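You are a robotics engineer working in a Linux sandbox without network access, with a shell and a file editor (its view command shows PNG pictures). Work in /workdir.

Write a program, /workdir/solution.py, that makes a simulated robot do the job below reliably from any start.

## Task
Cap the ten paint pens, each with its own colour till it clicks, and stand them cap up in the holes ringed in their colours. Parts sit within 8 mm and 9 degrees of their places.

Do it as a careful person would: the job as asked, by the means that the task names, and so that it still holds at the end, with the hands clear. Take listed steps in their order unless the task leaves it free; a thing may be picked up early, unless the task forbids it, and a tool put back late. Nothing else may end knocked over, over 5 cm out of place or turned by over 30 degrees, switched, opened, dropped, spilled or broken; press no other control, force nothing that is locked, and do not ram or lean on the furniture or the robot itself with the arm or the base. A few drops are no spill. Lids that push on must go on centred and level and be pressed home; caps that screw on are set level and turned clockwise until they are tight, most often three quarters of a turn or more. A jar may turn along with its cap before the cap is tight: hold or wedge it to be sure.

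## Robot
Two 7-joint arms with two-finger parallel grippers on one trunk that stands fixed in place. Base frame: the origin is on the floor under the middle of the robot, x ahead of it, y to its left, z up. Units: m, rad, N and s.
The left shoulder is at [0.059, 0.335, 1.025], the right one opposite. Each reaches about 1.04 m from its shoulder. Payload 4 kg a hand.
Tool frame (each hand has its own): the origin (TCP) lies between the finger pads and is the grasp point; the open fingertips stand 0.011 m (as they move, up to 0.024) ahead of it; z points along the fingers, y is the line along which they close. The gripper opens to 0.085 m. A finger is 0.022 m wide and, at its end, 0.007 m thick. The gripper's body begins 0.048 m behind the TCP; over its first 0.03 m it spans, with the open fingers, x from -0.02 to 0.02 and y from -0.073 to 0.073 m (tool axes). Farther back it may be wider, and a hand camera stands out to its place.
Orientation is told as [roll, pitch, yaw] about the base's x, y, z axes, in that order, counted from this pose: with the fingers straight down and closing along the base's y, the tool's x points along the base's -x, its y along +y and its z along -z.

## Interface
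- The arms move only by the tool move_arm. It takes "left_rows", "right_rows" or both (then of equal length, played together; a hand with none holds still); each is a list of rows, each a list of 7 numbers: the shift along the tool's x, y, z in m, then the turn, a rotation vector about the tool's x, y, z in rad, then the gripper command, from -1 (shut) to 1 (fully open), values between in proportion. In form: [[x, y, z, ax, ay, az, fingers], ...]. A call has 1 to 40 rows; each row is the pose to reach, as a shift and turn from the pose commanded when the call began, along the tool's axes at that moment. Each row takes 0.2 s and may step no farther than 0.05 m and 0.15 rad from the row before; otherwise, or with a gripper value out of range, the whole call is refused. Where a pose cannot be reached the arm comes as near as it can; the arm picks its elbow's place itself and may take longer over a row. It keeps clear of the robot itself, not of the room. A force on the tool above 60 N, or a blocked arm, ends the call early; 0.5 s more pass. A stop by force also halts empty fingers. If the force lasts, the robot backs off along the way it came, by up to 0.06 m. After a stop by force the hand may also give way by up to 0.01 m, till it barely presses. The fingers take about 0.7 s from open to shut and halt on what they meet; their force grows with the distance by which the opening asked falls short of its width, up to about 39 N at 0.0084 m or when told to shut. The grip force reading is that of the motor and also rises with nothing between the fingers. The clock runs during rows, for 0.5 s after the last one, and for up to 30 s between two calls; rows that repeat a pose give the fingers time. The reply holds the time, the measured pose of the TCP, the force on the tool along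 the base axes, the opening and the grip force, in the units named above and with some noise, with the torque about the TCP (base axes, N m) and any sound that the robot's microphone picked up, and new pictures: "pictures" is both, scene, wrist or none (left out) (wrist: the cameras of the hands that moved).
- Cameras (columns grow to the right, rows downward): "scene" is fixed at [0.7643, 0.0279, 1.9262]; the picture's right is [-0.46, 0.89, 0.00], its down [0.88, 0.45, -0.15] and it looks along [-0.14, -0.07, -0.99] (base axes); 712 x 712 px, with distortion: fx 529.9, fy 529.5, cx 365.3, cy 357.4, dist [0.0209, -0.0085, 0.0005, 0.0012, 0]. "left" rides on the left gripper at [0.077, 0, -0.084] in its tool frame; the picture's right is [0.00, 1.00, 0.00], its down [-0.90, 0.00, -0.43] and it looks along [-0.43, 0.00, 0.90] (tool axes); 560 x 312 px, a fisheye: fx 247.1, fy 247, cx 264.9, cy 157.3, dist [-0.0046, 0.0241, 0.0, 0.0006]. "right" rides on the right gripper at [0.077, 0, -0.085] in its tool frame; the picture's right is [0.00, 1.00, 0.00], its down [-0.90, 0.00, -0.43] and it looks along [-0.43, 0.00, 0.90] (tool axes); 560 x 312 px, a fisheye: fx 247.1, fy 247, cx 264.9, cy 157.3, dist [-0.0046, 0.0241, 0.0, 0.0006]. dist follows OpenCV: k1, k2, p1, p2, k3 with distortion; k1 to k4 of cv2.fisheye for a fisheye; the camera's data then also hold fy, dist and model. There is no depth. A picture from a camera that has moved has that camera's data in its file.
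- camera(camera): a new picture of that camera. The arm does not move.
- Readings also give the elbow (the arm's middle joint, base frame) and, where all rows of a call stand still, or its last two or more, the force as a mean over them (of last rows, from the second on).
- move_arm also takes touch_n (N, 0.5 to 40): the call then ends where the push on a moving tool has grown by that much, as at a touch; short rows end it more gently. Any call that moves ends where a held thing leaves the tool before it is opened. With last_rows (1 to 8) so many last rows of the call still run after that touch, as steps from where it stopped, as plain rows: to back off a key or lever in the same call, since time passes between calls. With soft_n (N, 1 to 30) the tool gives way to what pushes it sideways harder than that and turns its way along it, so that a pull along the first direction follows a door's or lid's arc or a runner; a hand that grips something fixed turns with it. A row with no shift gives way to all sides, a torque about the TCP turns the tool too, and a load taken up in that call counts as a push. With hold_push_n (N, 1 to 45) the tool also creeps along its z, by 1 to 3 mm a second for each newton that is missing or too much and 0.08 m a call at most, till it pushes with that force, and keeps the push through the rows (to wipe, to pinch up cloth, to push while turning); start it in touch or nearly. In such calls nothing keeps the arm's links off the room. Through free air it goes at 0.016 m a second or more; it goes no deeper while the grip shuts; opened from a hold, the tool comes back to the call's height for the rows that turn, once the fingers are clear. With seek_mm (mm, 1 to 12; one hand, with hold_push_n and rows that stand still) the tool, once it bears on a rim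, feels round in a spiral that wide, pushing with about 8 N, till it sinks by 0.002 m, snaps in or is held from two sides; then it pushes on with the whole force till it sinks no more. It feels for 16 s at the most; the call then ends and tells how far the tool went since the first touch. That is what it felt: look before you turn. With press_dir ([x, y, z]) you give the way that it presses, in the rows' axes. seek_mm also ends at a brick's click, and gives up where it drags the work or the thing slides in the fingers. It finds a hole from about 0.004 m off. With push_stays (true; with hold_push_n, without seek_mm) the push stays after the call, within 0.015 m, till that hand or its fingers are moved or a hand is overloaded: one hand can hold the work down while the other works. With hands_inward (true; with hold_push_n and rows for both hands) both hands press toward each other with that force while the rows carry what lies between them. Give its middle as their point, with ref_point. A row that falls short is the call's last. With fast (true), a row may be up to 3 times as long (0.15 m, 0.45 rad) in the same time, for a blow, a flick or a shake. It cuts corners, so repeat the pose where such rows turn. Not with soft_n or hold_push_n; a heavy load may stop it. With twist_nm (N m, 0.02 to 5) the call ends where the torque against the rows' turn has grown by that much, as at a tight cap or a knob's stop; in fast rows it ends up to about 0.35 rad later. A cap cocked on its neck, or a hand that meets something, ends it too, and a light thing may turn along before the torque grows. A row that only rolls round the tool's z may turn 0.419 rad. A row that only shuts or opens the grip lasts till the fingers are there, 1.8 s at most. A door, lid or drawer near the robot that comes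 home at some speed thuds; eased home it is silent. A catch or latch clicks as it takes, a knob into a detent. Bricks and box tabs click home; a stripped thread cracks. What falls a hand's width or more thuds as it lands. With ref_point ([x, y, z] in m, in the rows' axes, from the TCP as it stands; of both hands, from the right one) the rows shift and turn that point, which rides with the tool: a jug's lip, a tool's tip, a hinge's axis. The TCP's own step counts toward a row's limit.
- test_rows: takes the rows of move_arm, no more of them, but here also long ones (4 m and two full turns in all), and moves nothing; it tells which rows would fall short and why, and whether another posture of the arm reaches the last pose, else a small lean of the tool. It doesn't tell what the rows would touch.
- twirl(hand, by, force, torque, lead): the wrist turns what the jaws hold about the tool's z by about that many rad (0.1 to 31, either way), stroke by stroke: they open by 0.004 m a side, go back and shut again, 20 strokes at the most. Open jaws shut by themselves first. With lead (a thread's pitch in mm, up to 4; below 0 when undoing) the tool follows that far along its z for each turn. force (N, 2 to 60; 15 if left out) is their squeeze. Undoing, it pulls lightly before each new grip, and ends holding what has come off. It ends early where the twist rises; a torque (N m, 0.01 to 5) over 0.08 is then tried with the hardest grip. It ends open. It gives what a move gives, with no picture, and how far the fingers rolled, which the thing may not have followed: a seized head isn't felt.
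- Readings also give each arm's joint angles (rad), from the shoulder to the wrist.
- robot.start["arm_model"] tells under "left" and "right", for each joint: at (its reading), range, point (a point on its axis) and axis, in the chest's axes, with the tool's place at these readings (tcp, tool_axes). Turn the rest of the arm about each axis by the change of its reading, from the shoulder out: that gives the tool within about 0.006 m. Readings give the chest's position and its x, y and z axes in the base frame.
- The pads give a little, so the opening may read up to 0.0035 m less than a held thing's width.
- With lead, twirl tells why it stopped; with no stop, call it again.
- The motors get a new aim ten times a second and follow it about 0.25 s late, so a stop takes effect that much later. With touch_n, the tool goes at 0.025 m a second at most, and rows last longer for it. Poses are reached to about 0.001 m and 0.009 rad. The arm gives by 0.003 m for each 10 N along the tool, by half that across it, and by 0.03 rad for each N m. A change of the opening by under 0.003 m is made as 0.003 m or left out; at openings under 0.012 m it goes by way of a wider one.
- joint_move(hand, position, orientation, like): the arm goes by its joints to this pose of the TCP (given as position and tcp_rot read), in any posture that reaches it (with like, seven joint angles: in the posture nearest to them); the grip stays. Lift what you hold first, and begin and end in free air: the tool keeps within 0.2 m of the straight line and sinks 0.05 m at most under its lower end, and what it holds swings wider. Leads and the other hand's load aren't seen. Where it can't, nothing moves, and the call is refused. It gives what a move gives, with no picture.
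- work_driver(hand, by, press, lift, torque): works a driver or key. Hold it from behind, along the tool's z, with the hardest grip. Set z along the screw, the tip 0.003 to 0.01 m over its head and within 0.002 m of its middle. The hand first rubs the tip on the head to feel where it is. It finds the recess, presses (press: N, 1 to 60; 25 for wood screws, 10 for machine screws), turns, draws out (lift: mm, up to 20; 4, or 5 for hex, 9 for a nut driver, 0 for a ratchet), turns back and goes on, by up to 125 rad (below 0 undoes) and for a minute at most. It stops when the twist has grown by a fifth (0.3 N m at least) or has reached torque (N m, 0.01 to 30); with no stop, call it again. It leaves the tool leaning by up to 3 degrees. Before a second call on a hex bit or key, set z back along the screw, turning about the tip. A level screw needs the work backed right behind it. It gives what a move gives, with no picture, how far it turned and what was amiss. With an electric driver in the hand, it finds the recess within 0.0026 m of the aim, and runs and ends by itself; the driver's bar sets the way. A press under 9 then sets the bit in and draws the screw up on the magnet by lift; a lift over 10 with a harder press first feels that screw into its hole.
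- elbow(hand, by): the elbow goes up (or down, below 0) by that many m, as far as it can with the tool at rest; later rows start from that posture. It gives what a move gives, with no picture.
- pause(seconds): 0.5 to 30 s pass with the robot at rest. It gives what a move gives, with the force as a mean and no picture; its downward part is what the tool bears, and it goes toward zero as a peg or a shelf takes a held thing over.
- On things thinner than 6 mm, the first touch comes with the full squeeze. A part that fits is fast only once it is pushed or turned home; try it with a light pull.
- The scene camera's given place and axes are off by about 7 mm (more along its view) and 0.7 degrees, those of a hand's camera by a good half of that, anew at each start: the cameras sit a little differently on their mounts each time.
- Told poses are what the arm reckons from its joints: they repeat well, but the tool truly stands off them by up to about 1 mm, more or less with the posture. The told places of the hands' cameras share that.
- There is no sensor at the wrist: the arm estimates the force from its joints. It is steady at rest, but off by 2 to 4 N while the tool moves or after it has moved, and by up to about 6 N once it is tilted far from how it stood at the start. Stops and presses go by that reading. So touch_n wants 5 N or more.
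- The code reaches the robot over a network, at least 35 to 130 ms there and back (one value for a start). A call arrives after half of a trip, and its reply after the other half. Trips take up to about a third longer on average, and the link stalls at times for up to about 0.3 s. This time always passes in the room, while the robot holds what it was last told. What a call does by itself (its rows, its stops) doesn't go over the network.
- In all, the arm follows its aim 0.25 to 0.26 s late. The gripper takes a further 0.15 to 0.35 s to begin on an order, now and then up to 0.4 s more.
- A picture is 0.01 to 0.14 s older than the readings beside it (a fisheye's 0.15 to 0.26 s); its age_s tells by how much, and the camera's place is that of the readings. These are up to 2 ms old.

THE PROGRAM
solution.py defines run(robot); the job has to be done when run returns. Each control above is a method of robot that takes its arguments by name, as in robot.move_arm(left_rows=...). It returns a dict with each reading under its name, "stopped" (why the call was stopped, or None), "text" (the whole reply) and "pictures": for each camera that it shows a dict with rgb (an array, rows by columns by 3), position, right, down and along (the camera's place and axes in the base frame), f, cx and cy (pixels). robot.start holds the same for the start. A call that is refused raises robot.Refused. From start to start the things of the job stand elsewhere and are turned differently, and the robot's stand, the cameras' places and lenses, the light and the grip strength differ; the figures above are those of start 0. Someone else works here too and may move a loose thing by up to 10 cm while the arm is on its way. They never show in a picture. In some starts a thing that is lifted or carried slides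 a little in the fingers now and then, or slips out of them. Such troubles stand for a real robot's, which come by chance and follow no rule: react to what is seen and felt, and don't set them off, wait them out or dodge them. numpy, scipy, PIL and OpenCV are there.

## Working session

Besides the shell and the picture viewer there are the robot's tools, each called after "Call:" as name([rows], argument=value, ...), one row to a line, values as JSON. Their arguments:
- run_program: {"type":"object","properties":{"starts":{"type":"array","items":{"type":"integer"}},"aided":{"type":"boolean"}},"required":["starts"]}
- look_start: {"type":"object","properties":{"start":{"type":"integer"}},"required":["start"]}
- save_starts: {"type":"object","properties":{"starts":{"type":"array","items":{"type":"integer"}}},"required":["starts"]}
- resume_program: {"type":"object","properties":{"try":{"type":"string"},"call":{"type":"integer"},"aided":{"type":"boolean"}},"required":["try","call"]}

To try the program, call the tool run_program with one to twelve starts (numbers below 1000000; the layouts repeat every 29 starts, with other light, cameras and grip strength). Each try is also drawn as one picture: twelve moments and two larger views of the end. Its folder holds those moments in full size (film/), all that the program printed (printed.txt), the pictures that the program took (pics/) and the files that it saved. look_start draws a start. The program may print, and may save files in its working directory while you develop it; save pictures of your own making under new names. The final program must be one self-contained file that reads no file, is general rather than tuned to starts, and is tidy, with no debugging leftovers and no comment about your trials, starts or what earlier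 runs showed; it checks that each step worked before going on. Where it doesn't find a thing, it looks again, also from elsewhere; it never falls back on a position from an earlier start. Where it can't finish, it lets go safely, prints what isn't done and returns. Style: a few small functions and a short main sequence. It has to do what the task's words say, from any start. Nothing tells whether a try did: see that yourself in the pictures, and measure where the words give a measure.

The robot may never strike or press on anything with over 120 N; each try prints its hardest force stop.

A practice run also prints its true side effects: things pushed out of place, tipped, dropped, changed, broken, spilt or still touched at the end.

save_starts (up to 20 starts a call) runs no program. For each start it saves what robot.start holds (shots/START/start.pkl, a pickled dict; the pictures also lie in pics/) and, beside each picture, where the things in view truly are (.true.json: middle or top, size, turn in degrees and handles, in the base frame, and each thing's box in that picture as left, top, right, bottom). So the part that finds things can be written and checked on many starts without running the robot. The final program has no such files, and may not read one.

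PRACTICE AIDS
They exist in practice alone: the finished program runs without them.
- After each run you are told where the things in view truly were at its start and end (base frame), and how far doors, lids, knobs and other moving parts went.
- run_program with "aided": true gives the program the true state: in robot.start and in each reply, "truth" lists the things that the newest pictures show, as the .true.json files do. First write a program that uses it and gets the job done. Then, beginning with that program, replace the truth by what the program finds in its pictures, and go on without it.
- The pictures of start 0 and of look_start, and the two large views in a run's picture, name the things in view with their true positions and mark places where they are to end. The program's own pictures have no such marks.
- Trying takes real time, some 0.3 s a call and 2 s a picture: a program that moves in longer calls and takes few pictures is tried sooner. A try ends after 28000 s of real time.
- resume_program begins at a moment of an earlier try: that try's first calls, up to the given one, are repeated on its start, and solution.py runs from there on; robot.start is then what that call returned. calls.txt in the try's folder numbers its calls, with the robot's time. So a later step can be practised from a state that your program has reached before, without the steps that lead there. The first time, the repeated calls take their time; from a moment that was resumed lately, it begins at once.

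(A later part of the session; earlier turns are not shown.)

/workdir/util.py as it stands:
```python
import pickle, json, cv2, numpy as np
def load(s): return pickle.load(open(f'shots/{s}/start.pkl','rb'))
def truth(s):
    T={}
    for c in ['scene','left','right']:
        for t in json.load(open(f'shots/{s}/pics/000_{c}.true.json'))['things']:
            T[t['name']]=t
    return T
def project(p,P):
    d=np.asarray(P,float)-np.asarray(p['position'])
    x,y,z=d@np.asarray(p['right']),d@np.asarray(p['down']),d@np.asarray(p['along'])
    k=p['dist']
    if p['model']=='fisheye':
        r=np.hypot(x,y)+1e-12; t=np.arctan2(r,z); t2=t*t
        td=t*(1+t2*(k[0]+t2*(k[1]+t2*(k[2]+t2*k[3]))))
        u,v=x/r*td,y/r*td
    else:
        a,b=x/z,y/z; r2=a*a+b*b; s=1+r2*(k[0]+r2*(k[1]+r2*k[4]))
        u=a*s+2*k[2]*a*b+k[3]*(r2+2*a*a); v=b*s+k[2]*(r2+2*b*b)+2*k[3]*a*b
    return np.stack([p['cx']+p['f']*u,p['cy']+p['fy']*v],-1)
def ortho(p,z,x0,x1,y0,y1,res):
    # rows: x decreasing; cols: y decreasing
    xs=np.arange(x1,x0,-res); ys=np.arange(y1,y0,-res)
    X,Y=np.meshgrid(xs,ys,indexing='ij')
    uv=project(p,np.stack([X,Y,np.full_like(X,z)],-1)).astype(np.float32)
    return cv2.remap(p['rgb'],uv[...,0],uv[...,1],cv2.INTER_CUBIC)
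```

View /workdir/v/m0.png

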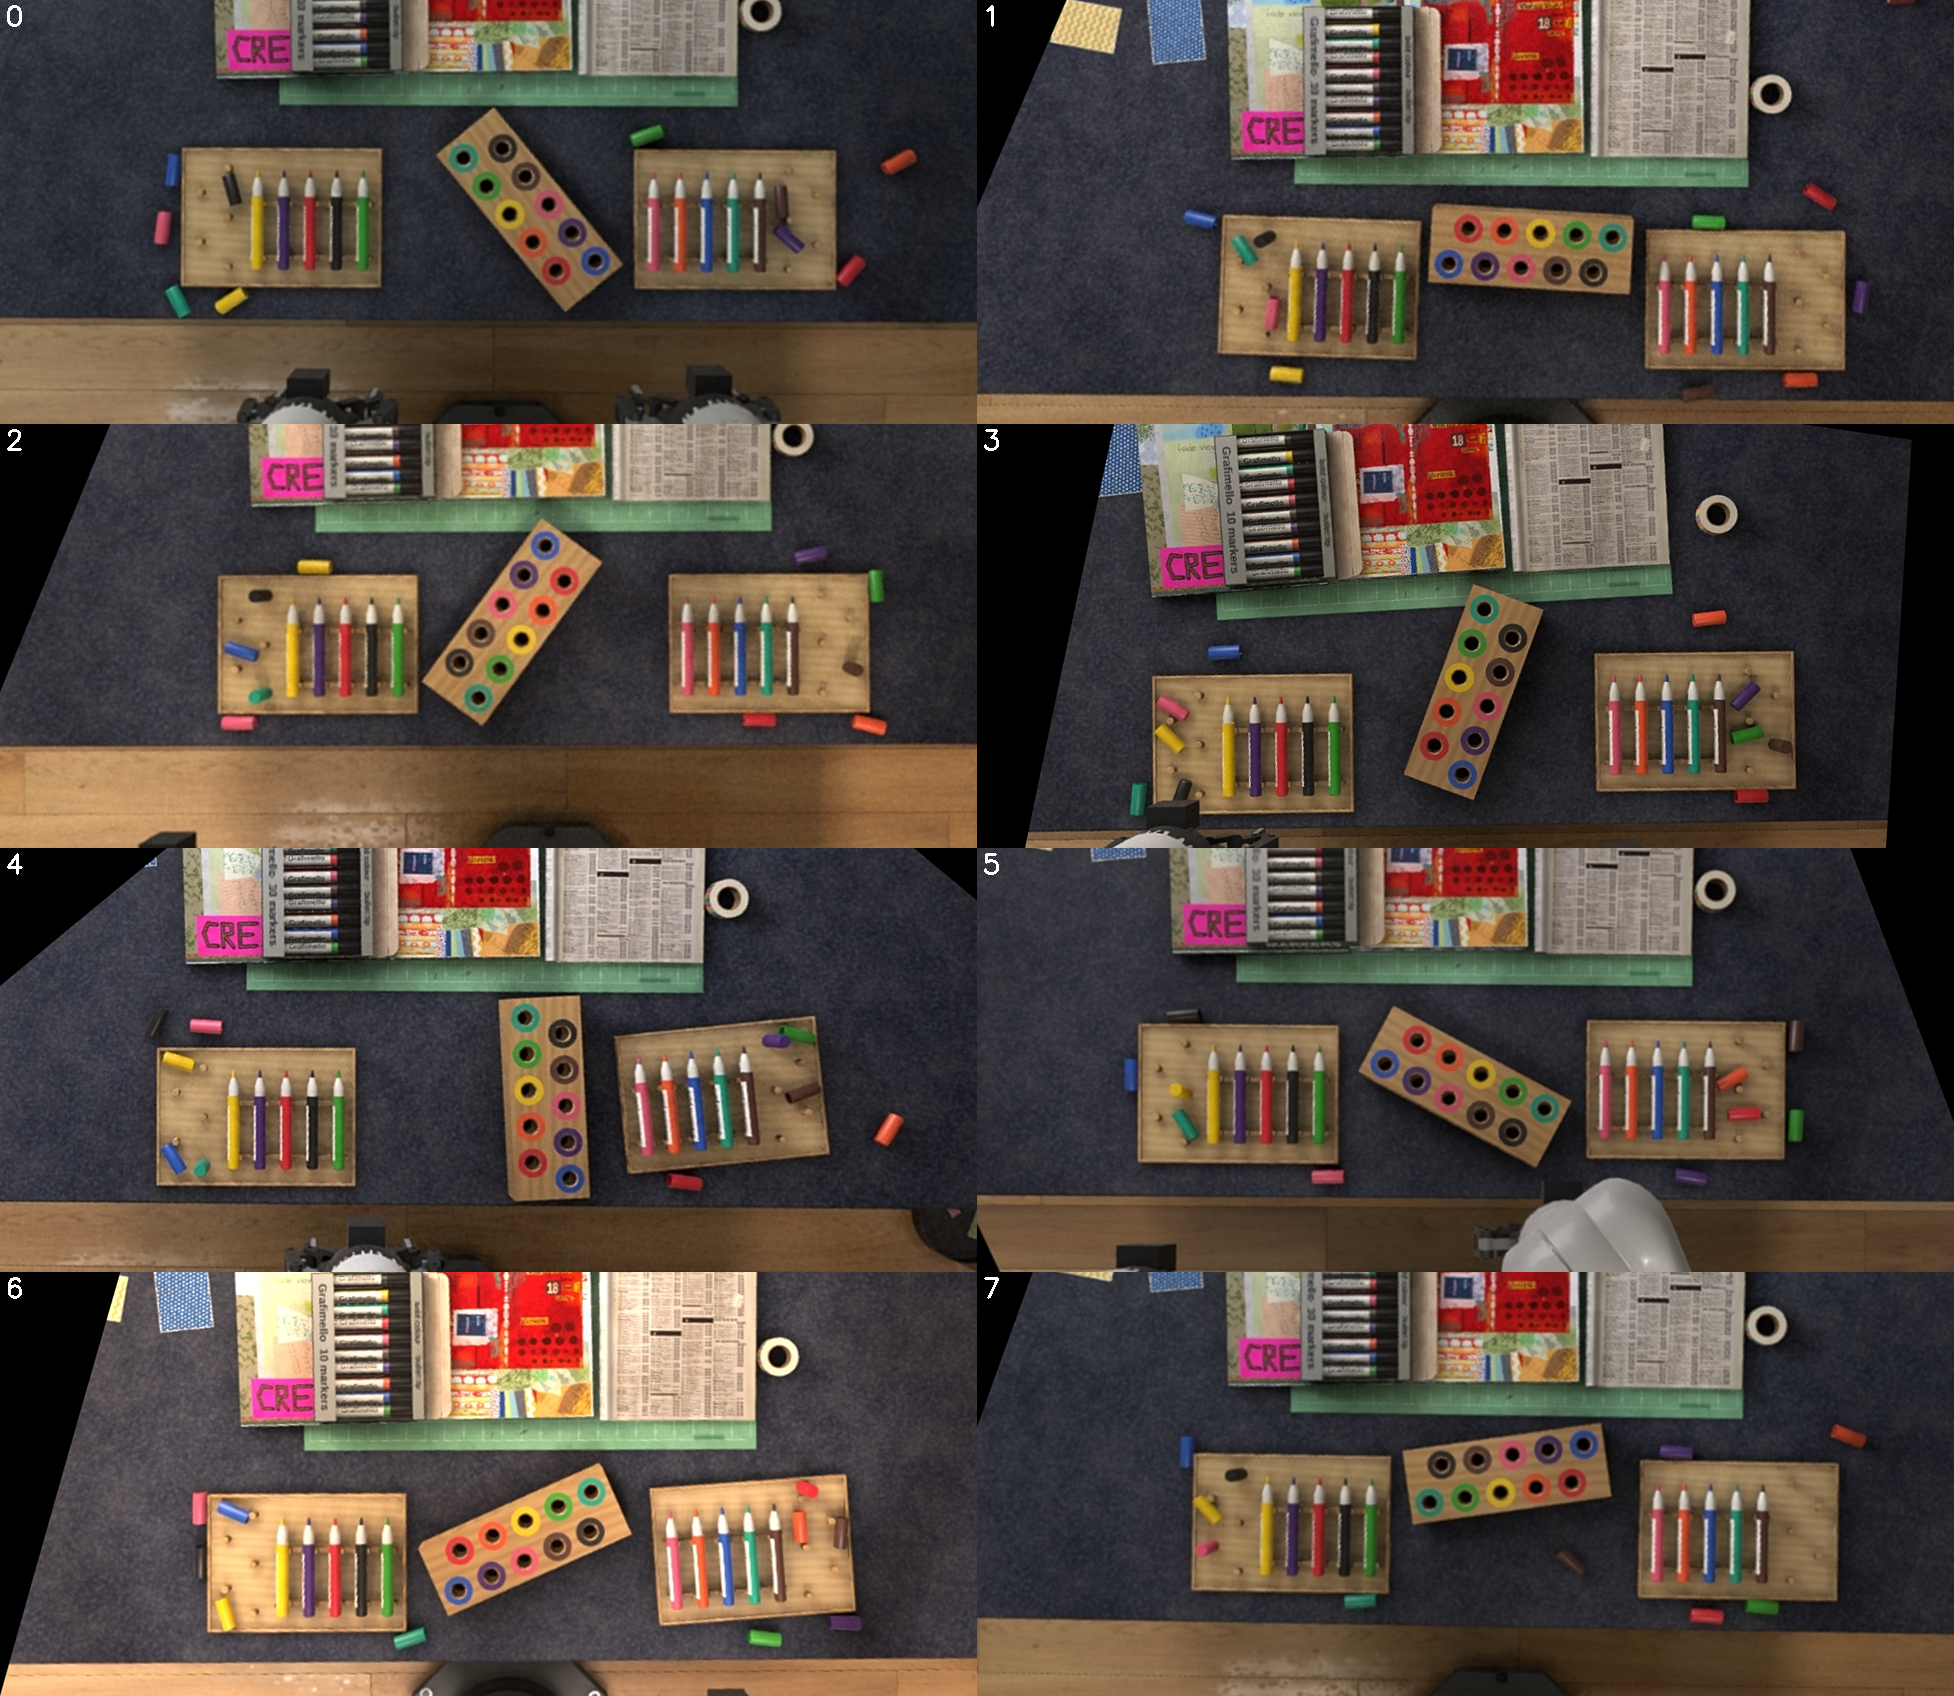

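View /workdir/v/m1.png

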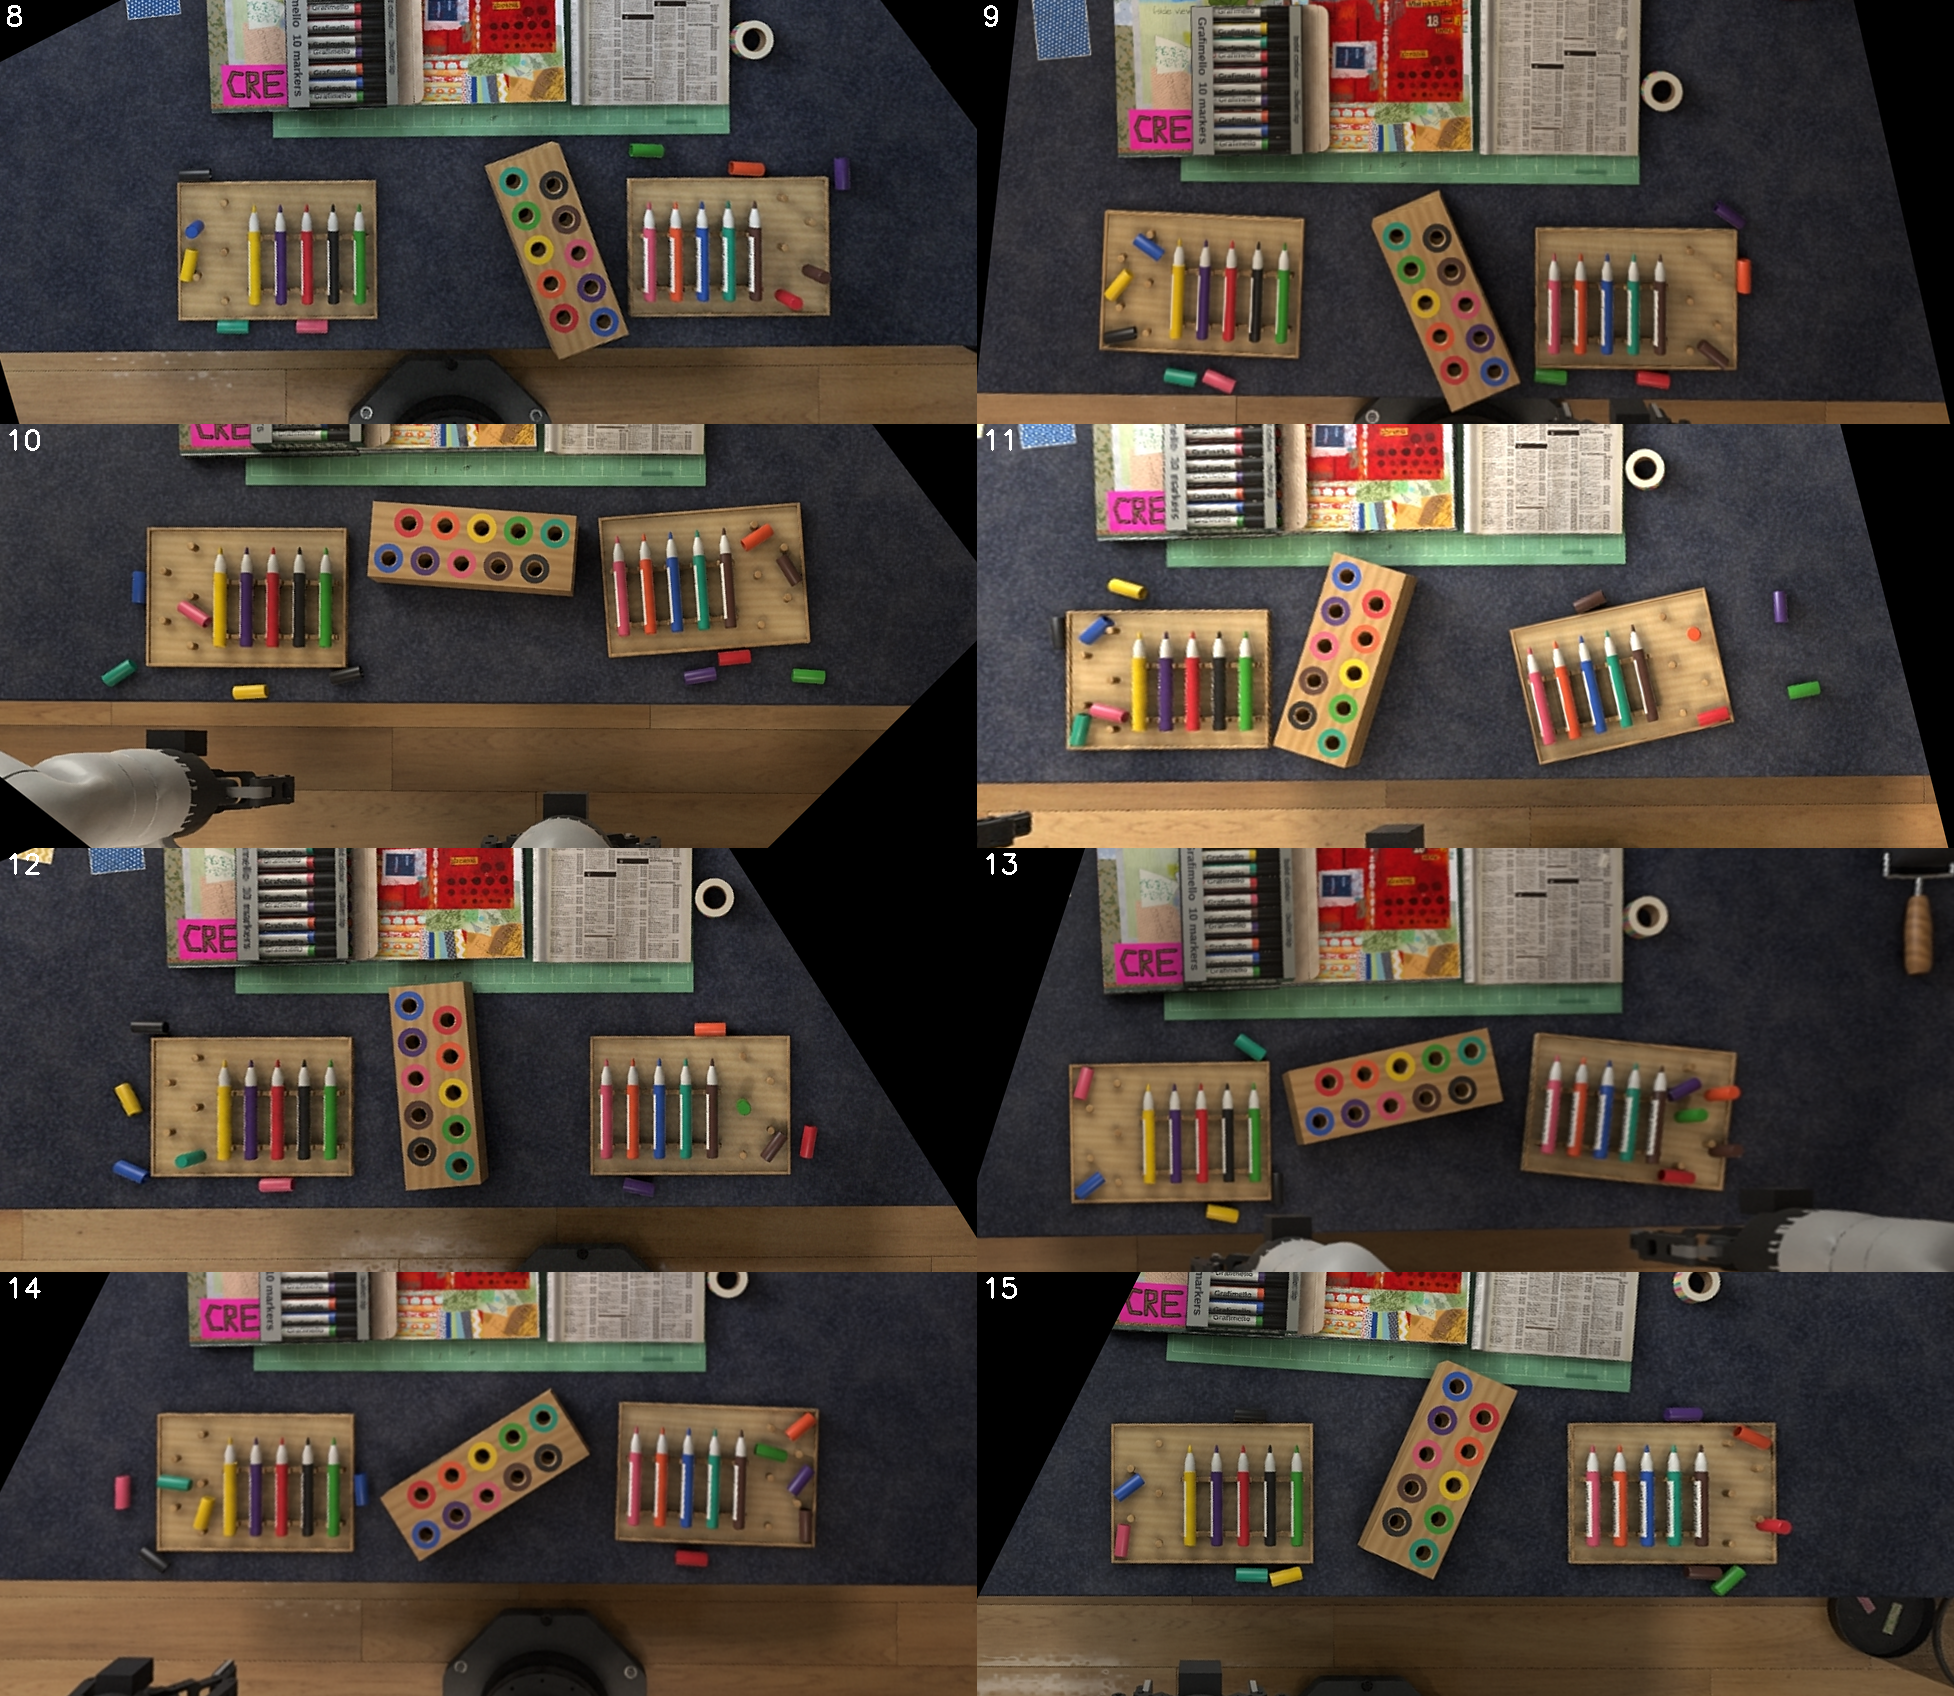

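View /workdir/v/m2.png

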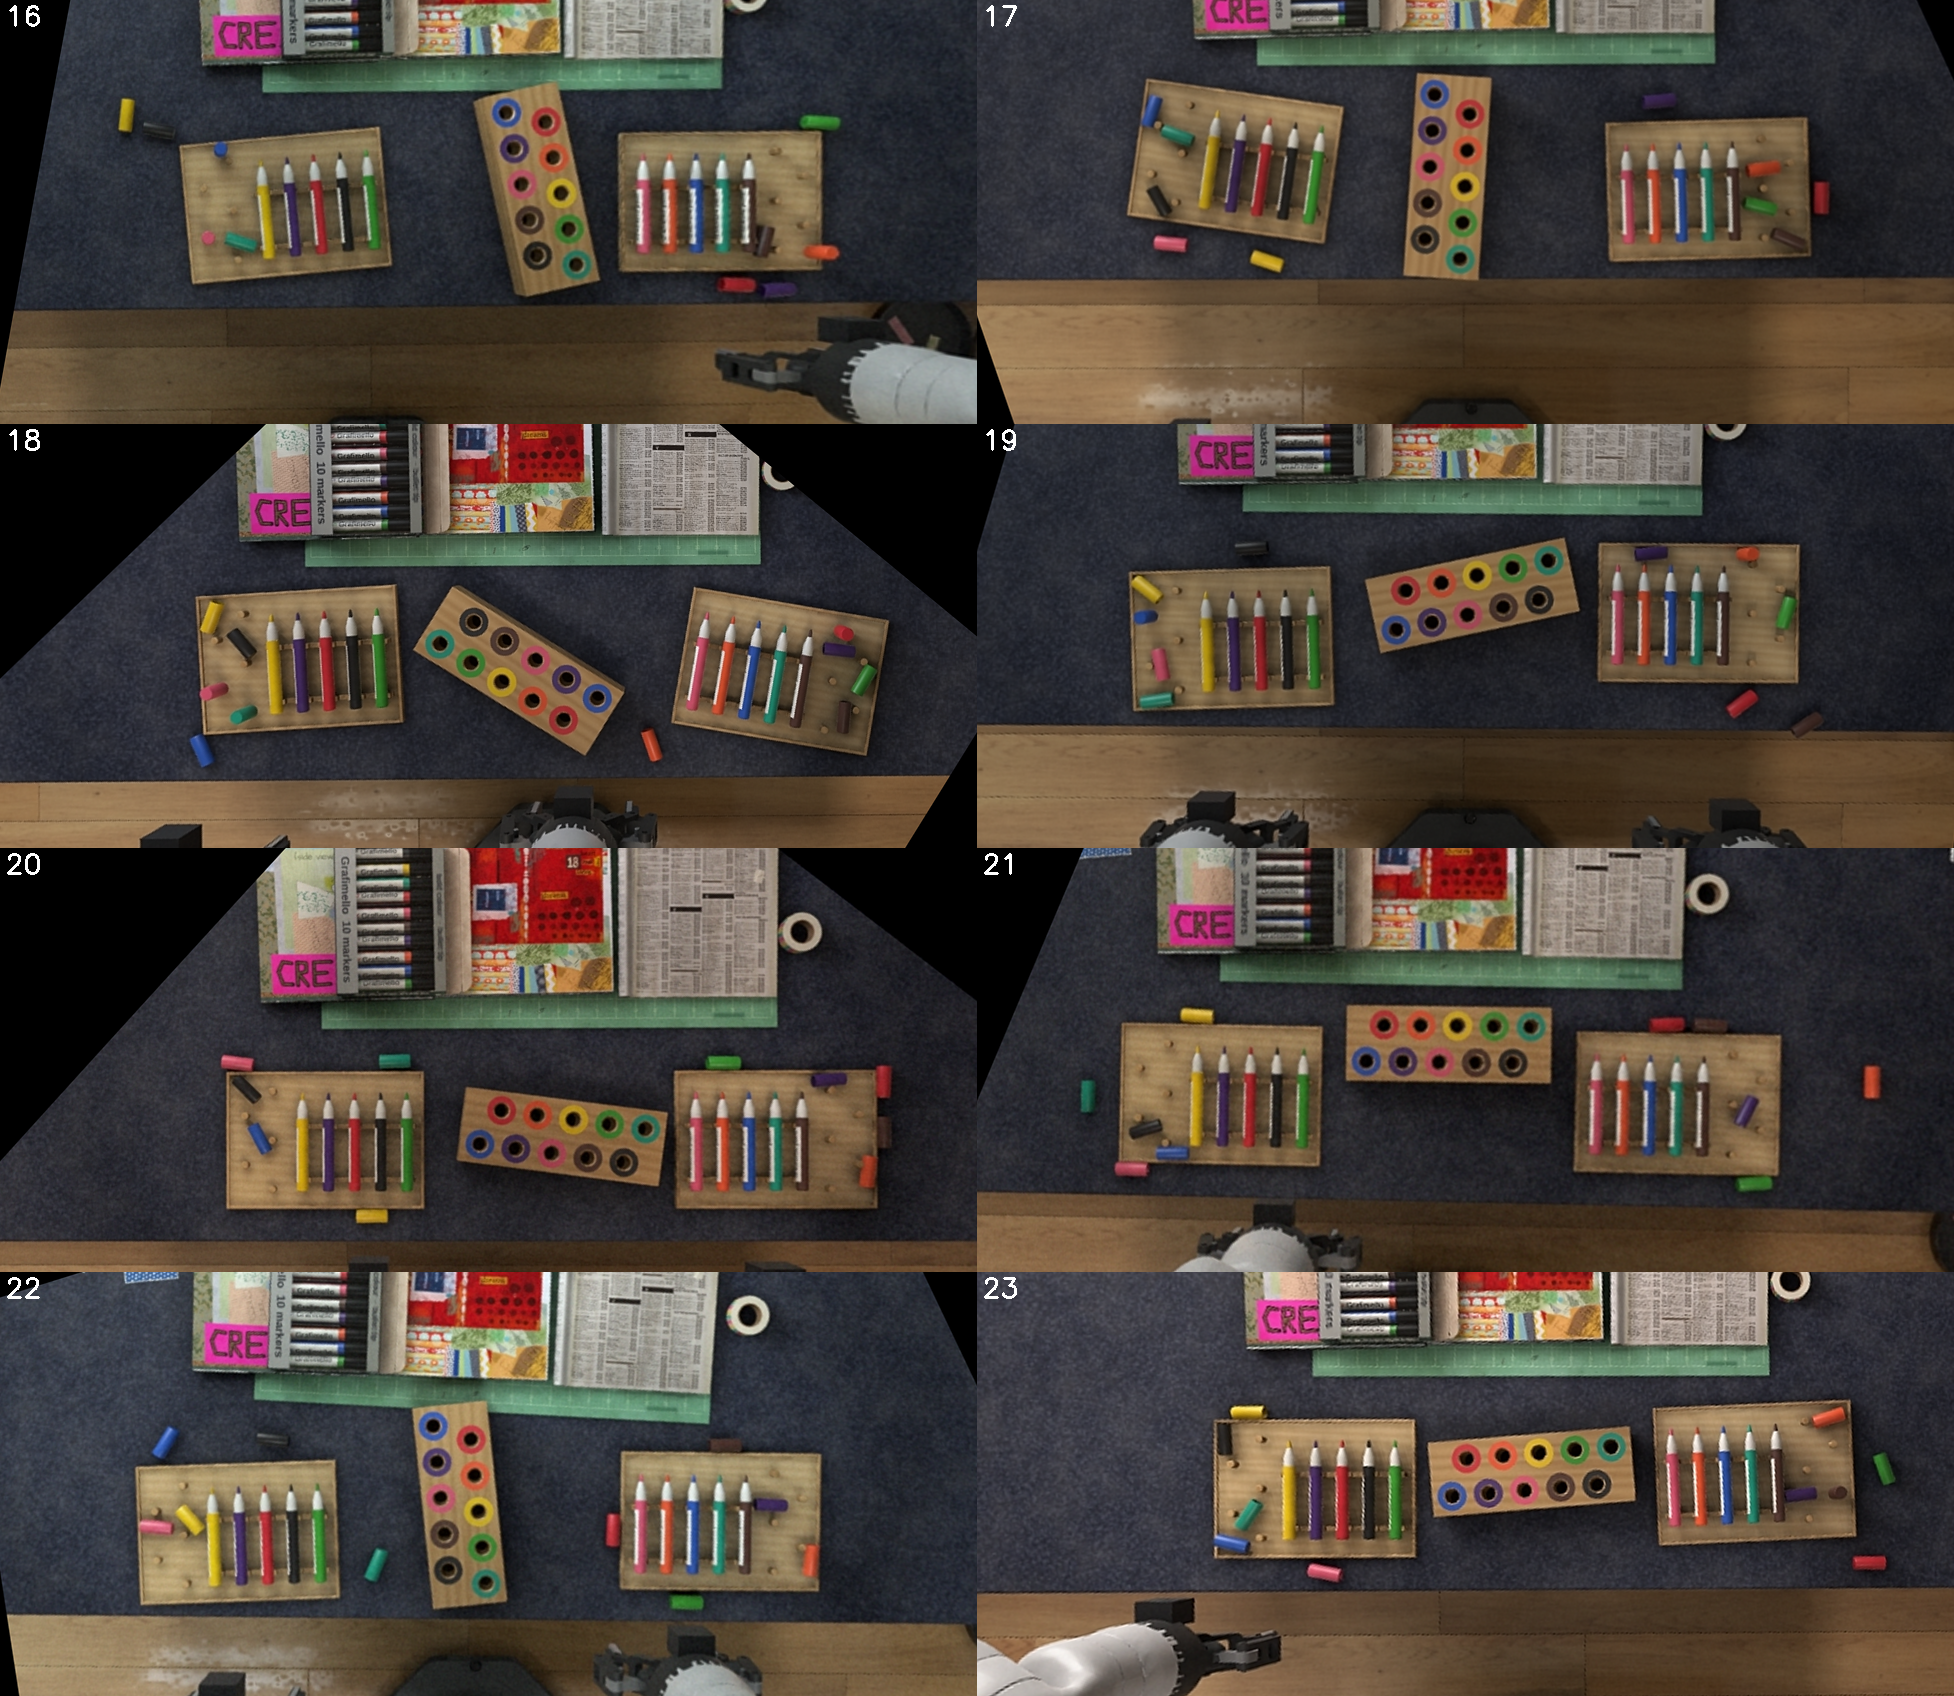

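View /workdir/v/m3.png

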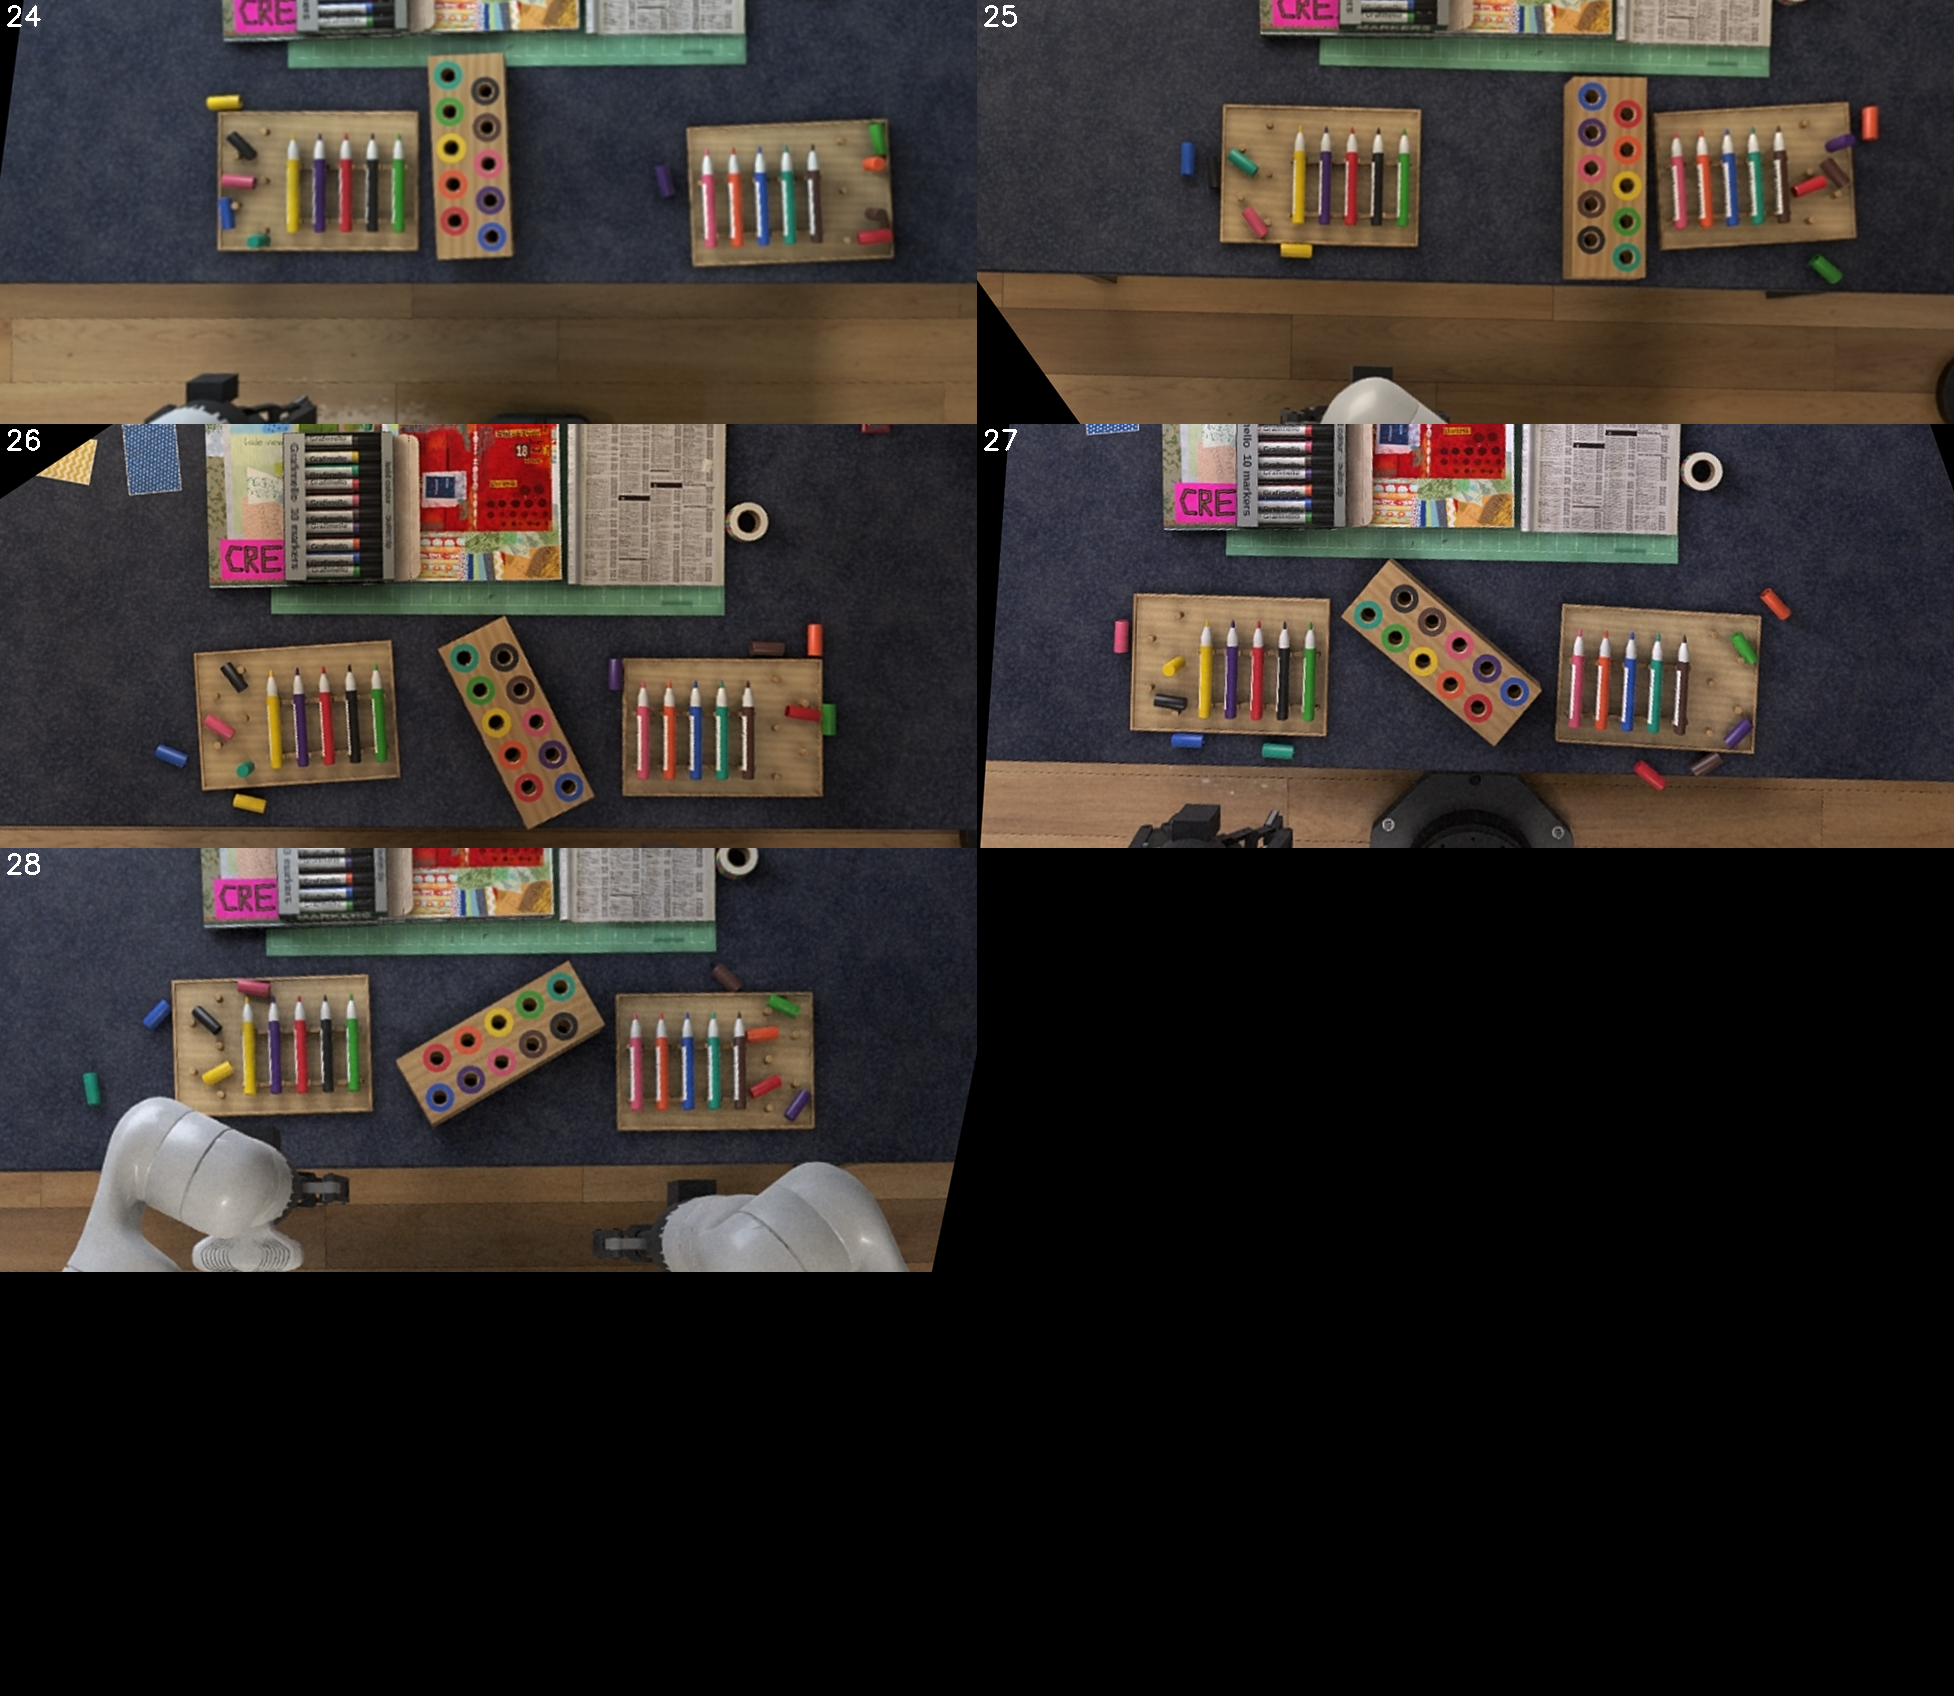

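```bash
cd /workdir; python3 -c "
from util import *
for s in range(29):
    d=load(s);T=truth(s)
    print(s,d['left_position'],d['left_tcp_rot'],d['right_position'],d['right_tcp_rot'],d['chest position'], np.round(d['pictures']['scene']['position'],2), d['pictures']['scene']['rgb'].shape[:2],d['pictures']['left']['rgb'].shape[:2],d['pictures']['left']['f'])
for s in range(16,29):
    T=truth(s)
    print(s,[(n.split()[0],t['centre'],t['yaw'],t['tilt']) for n,t in T.items() if 'cap' in n])
"
```

```text
0 [0.5101, 0.187, 1.0262] [0.0, 0.0, 0.0] [0.517, -0.1682, 1.0342] [0.0, 0.0, -0.004] [0.0002, -0.0, 1.0248] [0.76 0.03 1.93] (712, 712) (312, 560) 247.1
1 [0.499, 0.2151, 1.0482] [0.0, 0.0, 0.0] [0.481, -0.2526, 1.0461] [0.0, -0.002, 0.0] [0.0, -0.0001, 1.0247] [ 0.83 -0.08  1.84] (712, 712) (312, 560) 247.1
2 [0.4842, 0.2467, 1.0398] [0.0, 0.0, 0.0] [0.4145, -0.1991, 1.0835] [0.0, -0.002, 0.0] [-0.0001, 0.0001, 1.0247] [ 0.76 -0.14  1.87] (712, 712) (312, 560) 247.1
3 [0.481, 0.2515, 1.0428] [-0.002, 0.0, 0.0] [0.4422, -0.1256, 1.0524] [0.0, 0.002, 0.0] [-0.0001, 0.0002, 1.0249] [0.64 0.01 1.84] (712, 712) (312, 560) 247.1
4 [0.5009, 0.2115, 1.0311] [0.0, 0.0, 0.0] [0.4299, -0.1612, 1.0833] [0.0, 0.002, 0.0] [0.0, -0.0001, 1.025] [0.73 0.24 1.89] (712, 712) (312, 560) 247.1
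5 [0.3981, 0.2303, 1.1177] [0.0, 0.0, 0.0] [0.4497, -0.0953, 1.0707] [0.0, 0.0, -0.002] [-0.0001, -0.0, 1.0248] [ 0.48 -0.03  1.87] (712, 712) (312, 560) 247.1
6 [0.4321, 0.1579, 1.0877] [0.0, 0.0, 0.0] [0.4971, -0.2194, 1.047] [0.0, 0.001, 0.0] [0.0001, 0.0001, 1.0249] [ 0.83 -0.05  1.82] (712, 712) (312, 560) 247.1
7 [0.4384, 0.1387, 1.0751] [0.0, 0.0, 0.0] [0.4375, -0.1413, 1.0719] [0.0, 0.0, -0.002] [0.0, 0.0001, 1.0249] [ 0.76 -0.08  1.9 ] (712, 712) (312, 560) 247.1
8 [0.4245, 0.1769, 1.0629] [0.0, 0.0, 0.0] [0.4456, -0.1131, 1.1008] [0.0, -0.002, 0.0] [0.0001, 0.0001, 1.0247] [0.85 0.18 1.83] (712, 712) (312, 560) 247.1
9 [0.3827, 0.256, 1.1142] [0.0, -0.001, 0.002] [0.5307, -0.1168, 1.0218] [0.002, 0.0, 0.0] [-0.0, -0.0, 1.0248] [1.   0.08 2.12] (712, 712) (312, 560) 247.1
10 [0.4936, 0.2269, 1.0405] [0.0, 0.002, 0.004] [0.4468, -0.1078, 1.1055] [0.002, 0.0, 0.0] [0.0, 0.0, 1.0248] [ 0.54 -0.16  1.86] (712, 712) (312, 560) 247.1
11 [0.4904, 0.3874, 1.0594] [0.0, 0.0, 0.0] [0.4548, -0.0683, 1.09] [0.0, 0.0, 0.0] [-0.0, 0.0001, 1.0249] [ 0.64 -0.33  1.85] (712, 712) (312, 560) 247.1
12 [0.3944, 0.2365, 1.1152] [-0.002, -0.001, 0.0] [0.4505, -0.0906, 1.0407] [0.0, 0.002, 0.0] [0.0001, 0.0, 1.0248] [ 0.75 -0.25  1.82] (712, 712) (312, 560) 247.1
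13 [0.437, 0.3235, 1.0539] [-0.002, -0.002, 0.0] [0.4515, -0.0872, 1.0373] [0.0, 0.0, 0.0] [0.0, 0.0001, 1.0248] [0.53 0.46 1.8 ] (712, 712) (312, 560) 247.1
14 [0.5382, 0.3181, 1.0192] [0.0, 0.0, 0.0] [0.4461, -0.1138, 1.0909] [0.0, -0.002, -0.002] [0.0, 0.0, 1.0246] [ 0.92 -0.1   1.84] (712, 712) (312, 560) 247.1
15 [0.5132, 0.36, 1.0841] [0.0, -0.002, -0.002] [0.4523, -0.0879, 1.1105] [0.0, 0.0, -0.002] [0.0, 0.0001, 1.0248] [0.72 0.37 1.8 ] (712, 712) (312, 560) 247.1
16 [0.4203, 0.1862, 1.0948] [0.0, 0.0, 0.0] [0.5102, -0.1878, 1.0218] [0.0, 0.0, -0.002] [0.0, 0.0002, 1.0247] [0.65 0.38 1.86] (712, 712) (312, 560) 247.1
17 [0.4667, 0.2793, 1.0473] [-0.002, -0.002, 0.0] [0.4478, -0.1028, 1.1152] [0.0, 0.0, 0.0] [-0.0, 0.0001, 1.0249] [0.74 0.06 1.88] (712, 712) (312, 560) 247.1
18 [0.5034, 0.2068, 1.039] [0.0, -0.002, 0.0] [0.5265, -0.134, 1.0157] [0.0, 0.0, 0.002] [-0.0, 0.0001, 1.0247] [ 0.8  -0.2   1.84] (712, 712) (312, 560) 247.1
19 [0.4918, 0.2311, 1.0151] [0.0, 0.0, 0.0] [0.4969, -0.2206, 1.0465] [0.002, 0.002, -0.003] [0.0, -0.0002, 1.0249] [0.75 0.01 1.86] (712, 712) (312, 560) 247.1
20 [0.4291, 0.165, 1.0637] [0.001, 0.0, 0.0] [0.4339, -0.1512, 1.1215] [0.0, 0.0, 0.0] [-0.0, 0.0001, 1.0248] [0.6  0.13 1.87] (712, 712) (312, 560) 247.1
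21 [0.4939, 0.2267, 1.0629] [0.0, -0.002, 0.0] [0.4305, -0.1616, 1.1029] [0.0, 0.0, -0.002] [-0.0001, -0.0, 1.0247] [0.66 0.14 1.93] (712, 712) (312, 560) 247.1
22 [0.4773, 0.26, 1.036] [0.0, 0.0, 0.0] [0.5226, -0.1489, 1.0343] [0.0, 0.0, 0.0] [0.0001, 0.0, 1.0245] [0.76 0.07 1.87] (712, 712) (312, 560) 247.1
23 [0.5109, 0.1852, 1.0238] [0.0, 0.0, 0.0] [0.4247, -0.1757, 1.1209] [0.0, 0.0, 0.0] [-0.0, -0.0, 1.0248] [ 0.63 -0.25  1.88] (712, 712) (312, 560) 247.1
24 [0.4922, 0.2299, 1.0137] [0.0, 0.0, 0.0] [0.4417, -0.128, 1.056] [-0.002, 0.0, -0.002] [-0.0, 0.0002, 1.0249] [ 0.71 -0.11  1.89] (712, 712) (312, 560) 247.1
25 [0.4299, 0.1625, 1.1077] [0.0, 0.0, 0.0] [0.2919, -0.5867, 1.1043] [0.0, 0.0, 0.0] [-0.0, -0.0002, 1.0248] [0.49 0.22 1.93] (712, 712) (312, 560) 247.1
26 [0.4261, 0.1751, 1.0725] [0.002, 0.0, 0.002] [0.4466, -0.1096, 1.0389] [0.0, 0.0, 0.0] [0.0, 0.0001, 1.0247] [0.66 0.11 1.88] (712, 712) (312, 560) 247.1
27 [0.527, 0.2706, 1.0178] [0.0, -0.002, 0.0] [0.449, -0.1024, 1.045] [-0.002, -0.002, 0.002] [-0.0001, -0.0, 1.0247] [0.89 0.04 1.84] (712, 712) (312, 560) 247.1
28 [0.4914, 0.2328, 1.0281] [0.0, 0.0, 0.0] [0.4361, -0.1438, 1.071] [0.0, 0.002, 0.002] [-0.0, 0.0001, 1.0247] [0.45 0.07 1.89] (712, 712) (312, 560) 247.1
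16 [('red', [0.566, -0.315, 0.768], -2.0, 90), ('orange', [0.608, -0.412, 0.786], 44.0, 0), ('yellow', [0.793, 0.476, 0.768], -97.0, 90), ('green', [0.776, -0.424, 0.768], 176.0, 90), ('teal', [0.627, 0.331, 0.774], -18.0, 90)]
17 [('red', [0.696, -0.436, 0.768], -91.0, 90), ('orange', [0.734, -0.357, 0.774], 7.0, 90), ('yellow', [0.616, 0.286, 0.768], -18.0, 90), ('green', [0.686, -0.352, 0.774], 166.0, 90), ('teal', [0.78, 0.401, 0.774], -19.0, 90)]
18 [('red', [0.684, -0.453, 0.786], 75.0, 0), ('orange', [0.537, -0.205, 0.768], -71.0, 90), ('yellow', [0.708, 0.365, 0.774], -110.0, 90), ('green', [0.62, -0.483, 0.774], 60.0, 90), ('teal', [0.584, 0.319, 0.786], -87.0, 0)]
19 [('red', [0.577, -0.353, 0.768], 37.0, 90), ('orange', [0.772, -0.352, 0.786], -80.0, 0), ('yellow', [0.72, 0.419, 0.774], -38.0, 90), ('green', [0.696, -0.407, 0.774], -107.0, 90), ('teal', [0.577, 0.405, 0.774], 8.0, 90)]
20 [('red', [0.65, -0.485, 0.768], -93.0, 90), ('orange', [0.533, -0.461, 0.774], -97.0, 90), ('yellow', [0.475, 0.183, 0.768], 1.0, 90), ('green', [0.675, -0.277, 0.768], 179.0, 90), ('teal', [0.679, 0.153, 0.768], 1.0, 90)]
21 [('red', [0.726, -0.229, 0.768], 4.0, 90), ('orange', [0.658, -0.494, 0.768], -90.0, 90), ('yellow', [0.726, 0.377, 0.768], 177.0, 90), ('green', [0.524, -0.344, 0.768], -174.0, 90), ('teal', [0.619, 0.517, 0.768], 90.0, 90)]
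22 [('red', [0.613, -0.155, 0.768], 88.0, 90), ('orange', [0.576, -0.412, 0.774], -95.0, 90), ('yellow', [0.62, 0.398, 0.774], 133.0, 90), ('green', [0.518, -0.251, 0.768], -1.0, 90), ('teal', [0.564, 0.156, 0.768], 68.0, 90)]
23 [('red', [0.574, -0.529, 0.768], -180.0, 90), ('orange', [0.765, -0.475, 0.774], -162.0, 90), ('yellow', [0.774, 0.28, 0.768], -180.0, 90), ('green', [0.698, -0.55, 0.768], -70.0, 90), ('teal', [0.641, 0.278, 0.774], -124.0, 90)]
24 [('red', [0.652, -0.476, 0.774], -174.0, 90), ('orange', [0.746, -0.472, 0.786], -88.0, 0), ('yellow', [0.827, 0.367, 0.768], -176.0, 90), ('green', [0.779, -0.483, 0.774], -78.0, 90), ('teal', [0.648, 0.316, 0.786], 162.0, 0)]
25 [('red', [0.725, -0.449, 0.774], -159.0, 90), ('orange', [0.813, -0.534, 0.768], 91.0, 90), ('yellow', [0.626, 0.225, 0.768], -1.0, 90), ('green', [0.618, -0.479, 0.768], -39.0, 90), ('teal', [0.738, 0.297, 0.774], 144.0, 90)]
26 [('red', [0.594, -0.397, 0.774], -9.0, 90), ('orange', [0.69, -0.417, 0.768], 89.0, 90), ('yellow', [0.473, 0.325, 0.768], -13.0, 90), ('green', [0.586, -0.434, 0.768], -90.0, 90), ('teal', [0.52, 0.328, 0.786], -86.0, 0)]
27 [('red', [0.494, -0.216, 0.768], -38.0, 90), ('orange', [0.722, -0.377, 0.768], -47.0, 90), ('yellow', [0.629, 0.408, 0.786], -91.0, 0), ('green', [0.666, -0.335, 0.774], 125.0, 90), ('teal', [0.515, 0.274, 0.768], 177.0, 90)]
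28 [('red', [0.639, -0.358, 0.774], -154.0, 90), ('orange', [0.708, -0.354, 0.774], -174.0, 90), ('yellow', [0.664, 0.362, 0.774], -151.0, 90), ('green', [0.745, -0.384, 0.774], 154.0, 90), ('teal', [0.646, 0.53, 0.768], -81.0, 90)]
```

Call:
look_start(start=27)

```text
time: 0.0
left_position: [0.527, 0.2706, 1.0178]
left_tcp_rot: [0.0, -0.002, 0.0]
left_contact_force: [0.0, 0.0, 0.0]
left_torque: [0.0, 0.0, 0.0]
left_grip_width: 0.0853
left_grasp_force: 0.1
left_joint angles: [-0.532, 0.719, -1.267, 1.405, 0.682, 1.499, 2.44]
left_elbow: [0.29, 0.477, 1.345]
right_position: [0.449, -0.1024, 1.045]
right_tcp_rot: [-0.002, -0.002, 0.002]
right_contact_force: [0.0, 0.0, 0.0]
right_torque: [0.0, 0.0, 0.0]
right_grip_width: 0.0853
right_grasp_force: 0.1
right_joint angles: [0.152, 0.405, -0.569, 1.421, 0.22, 1.379, 2.419]
right_elbow: [0.2219, -0.3119, 1.413]
chest position: [-0.0001, -0.0, 1.0247]
chest axes: [[1.0, -0.0002, 0.0], [0.0002, 1.0, 0.0], [0.0, 0.0, 1.0]]
pictures: runs/003_start27/pics/000_scene.png, runs/003_start27/pics/000_right.png, runs/003_start27/pics/000_left.png
```

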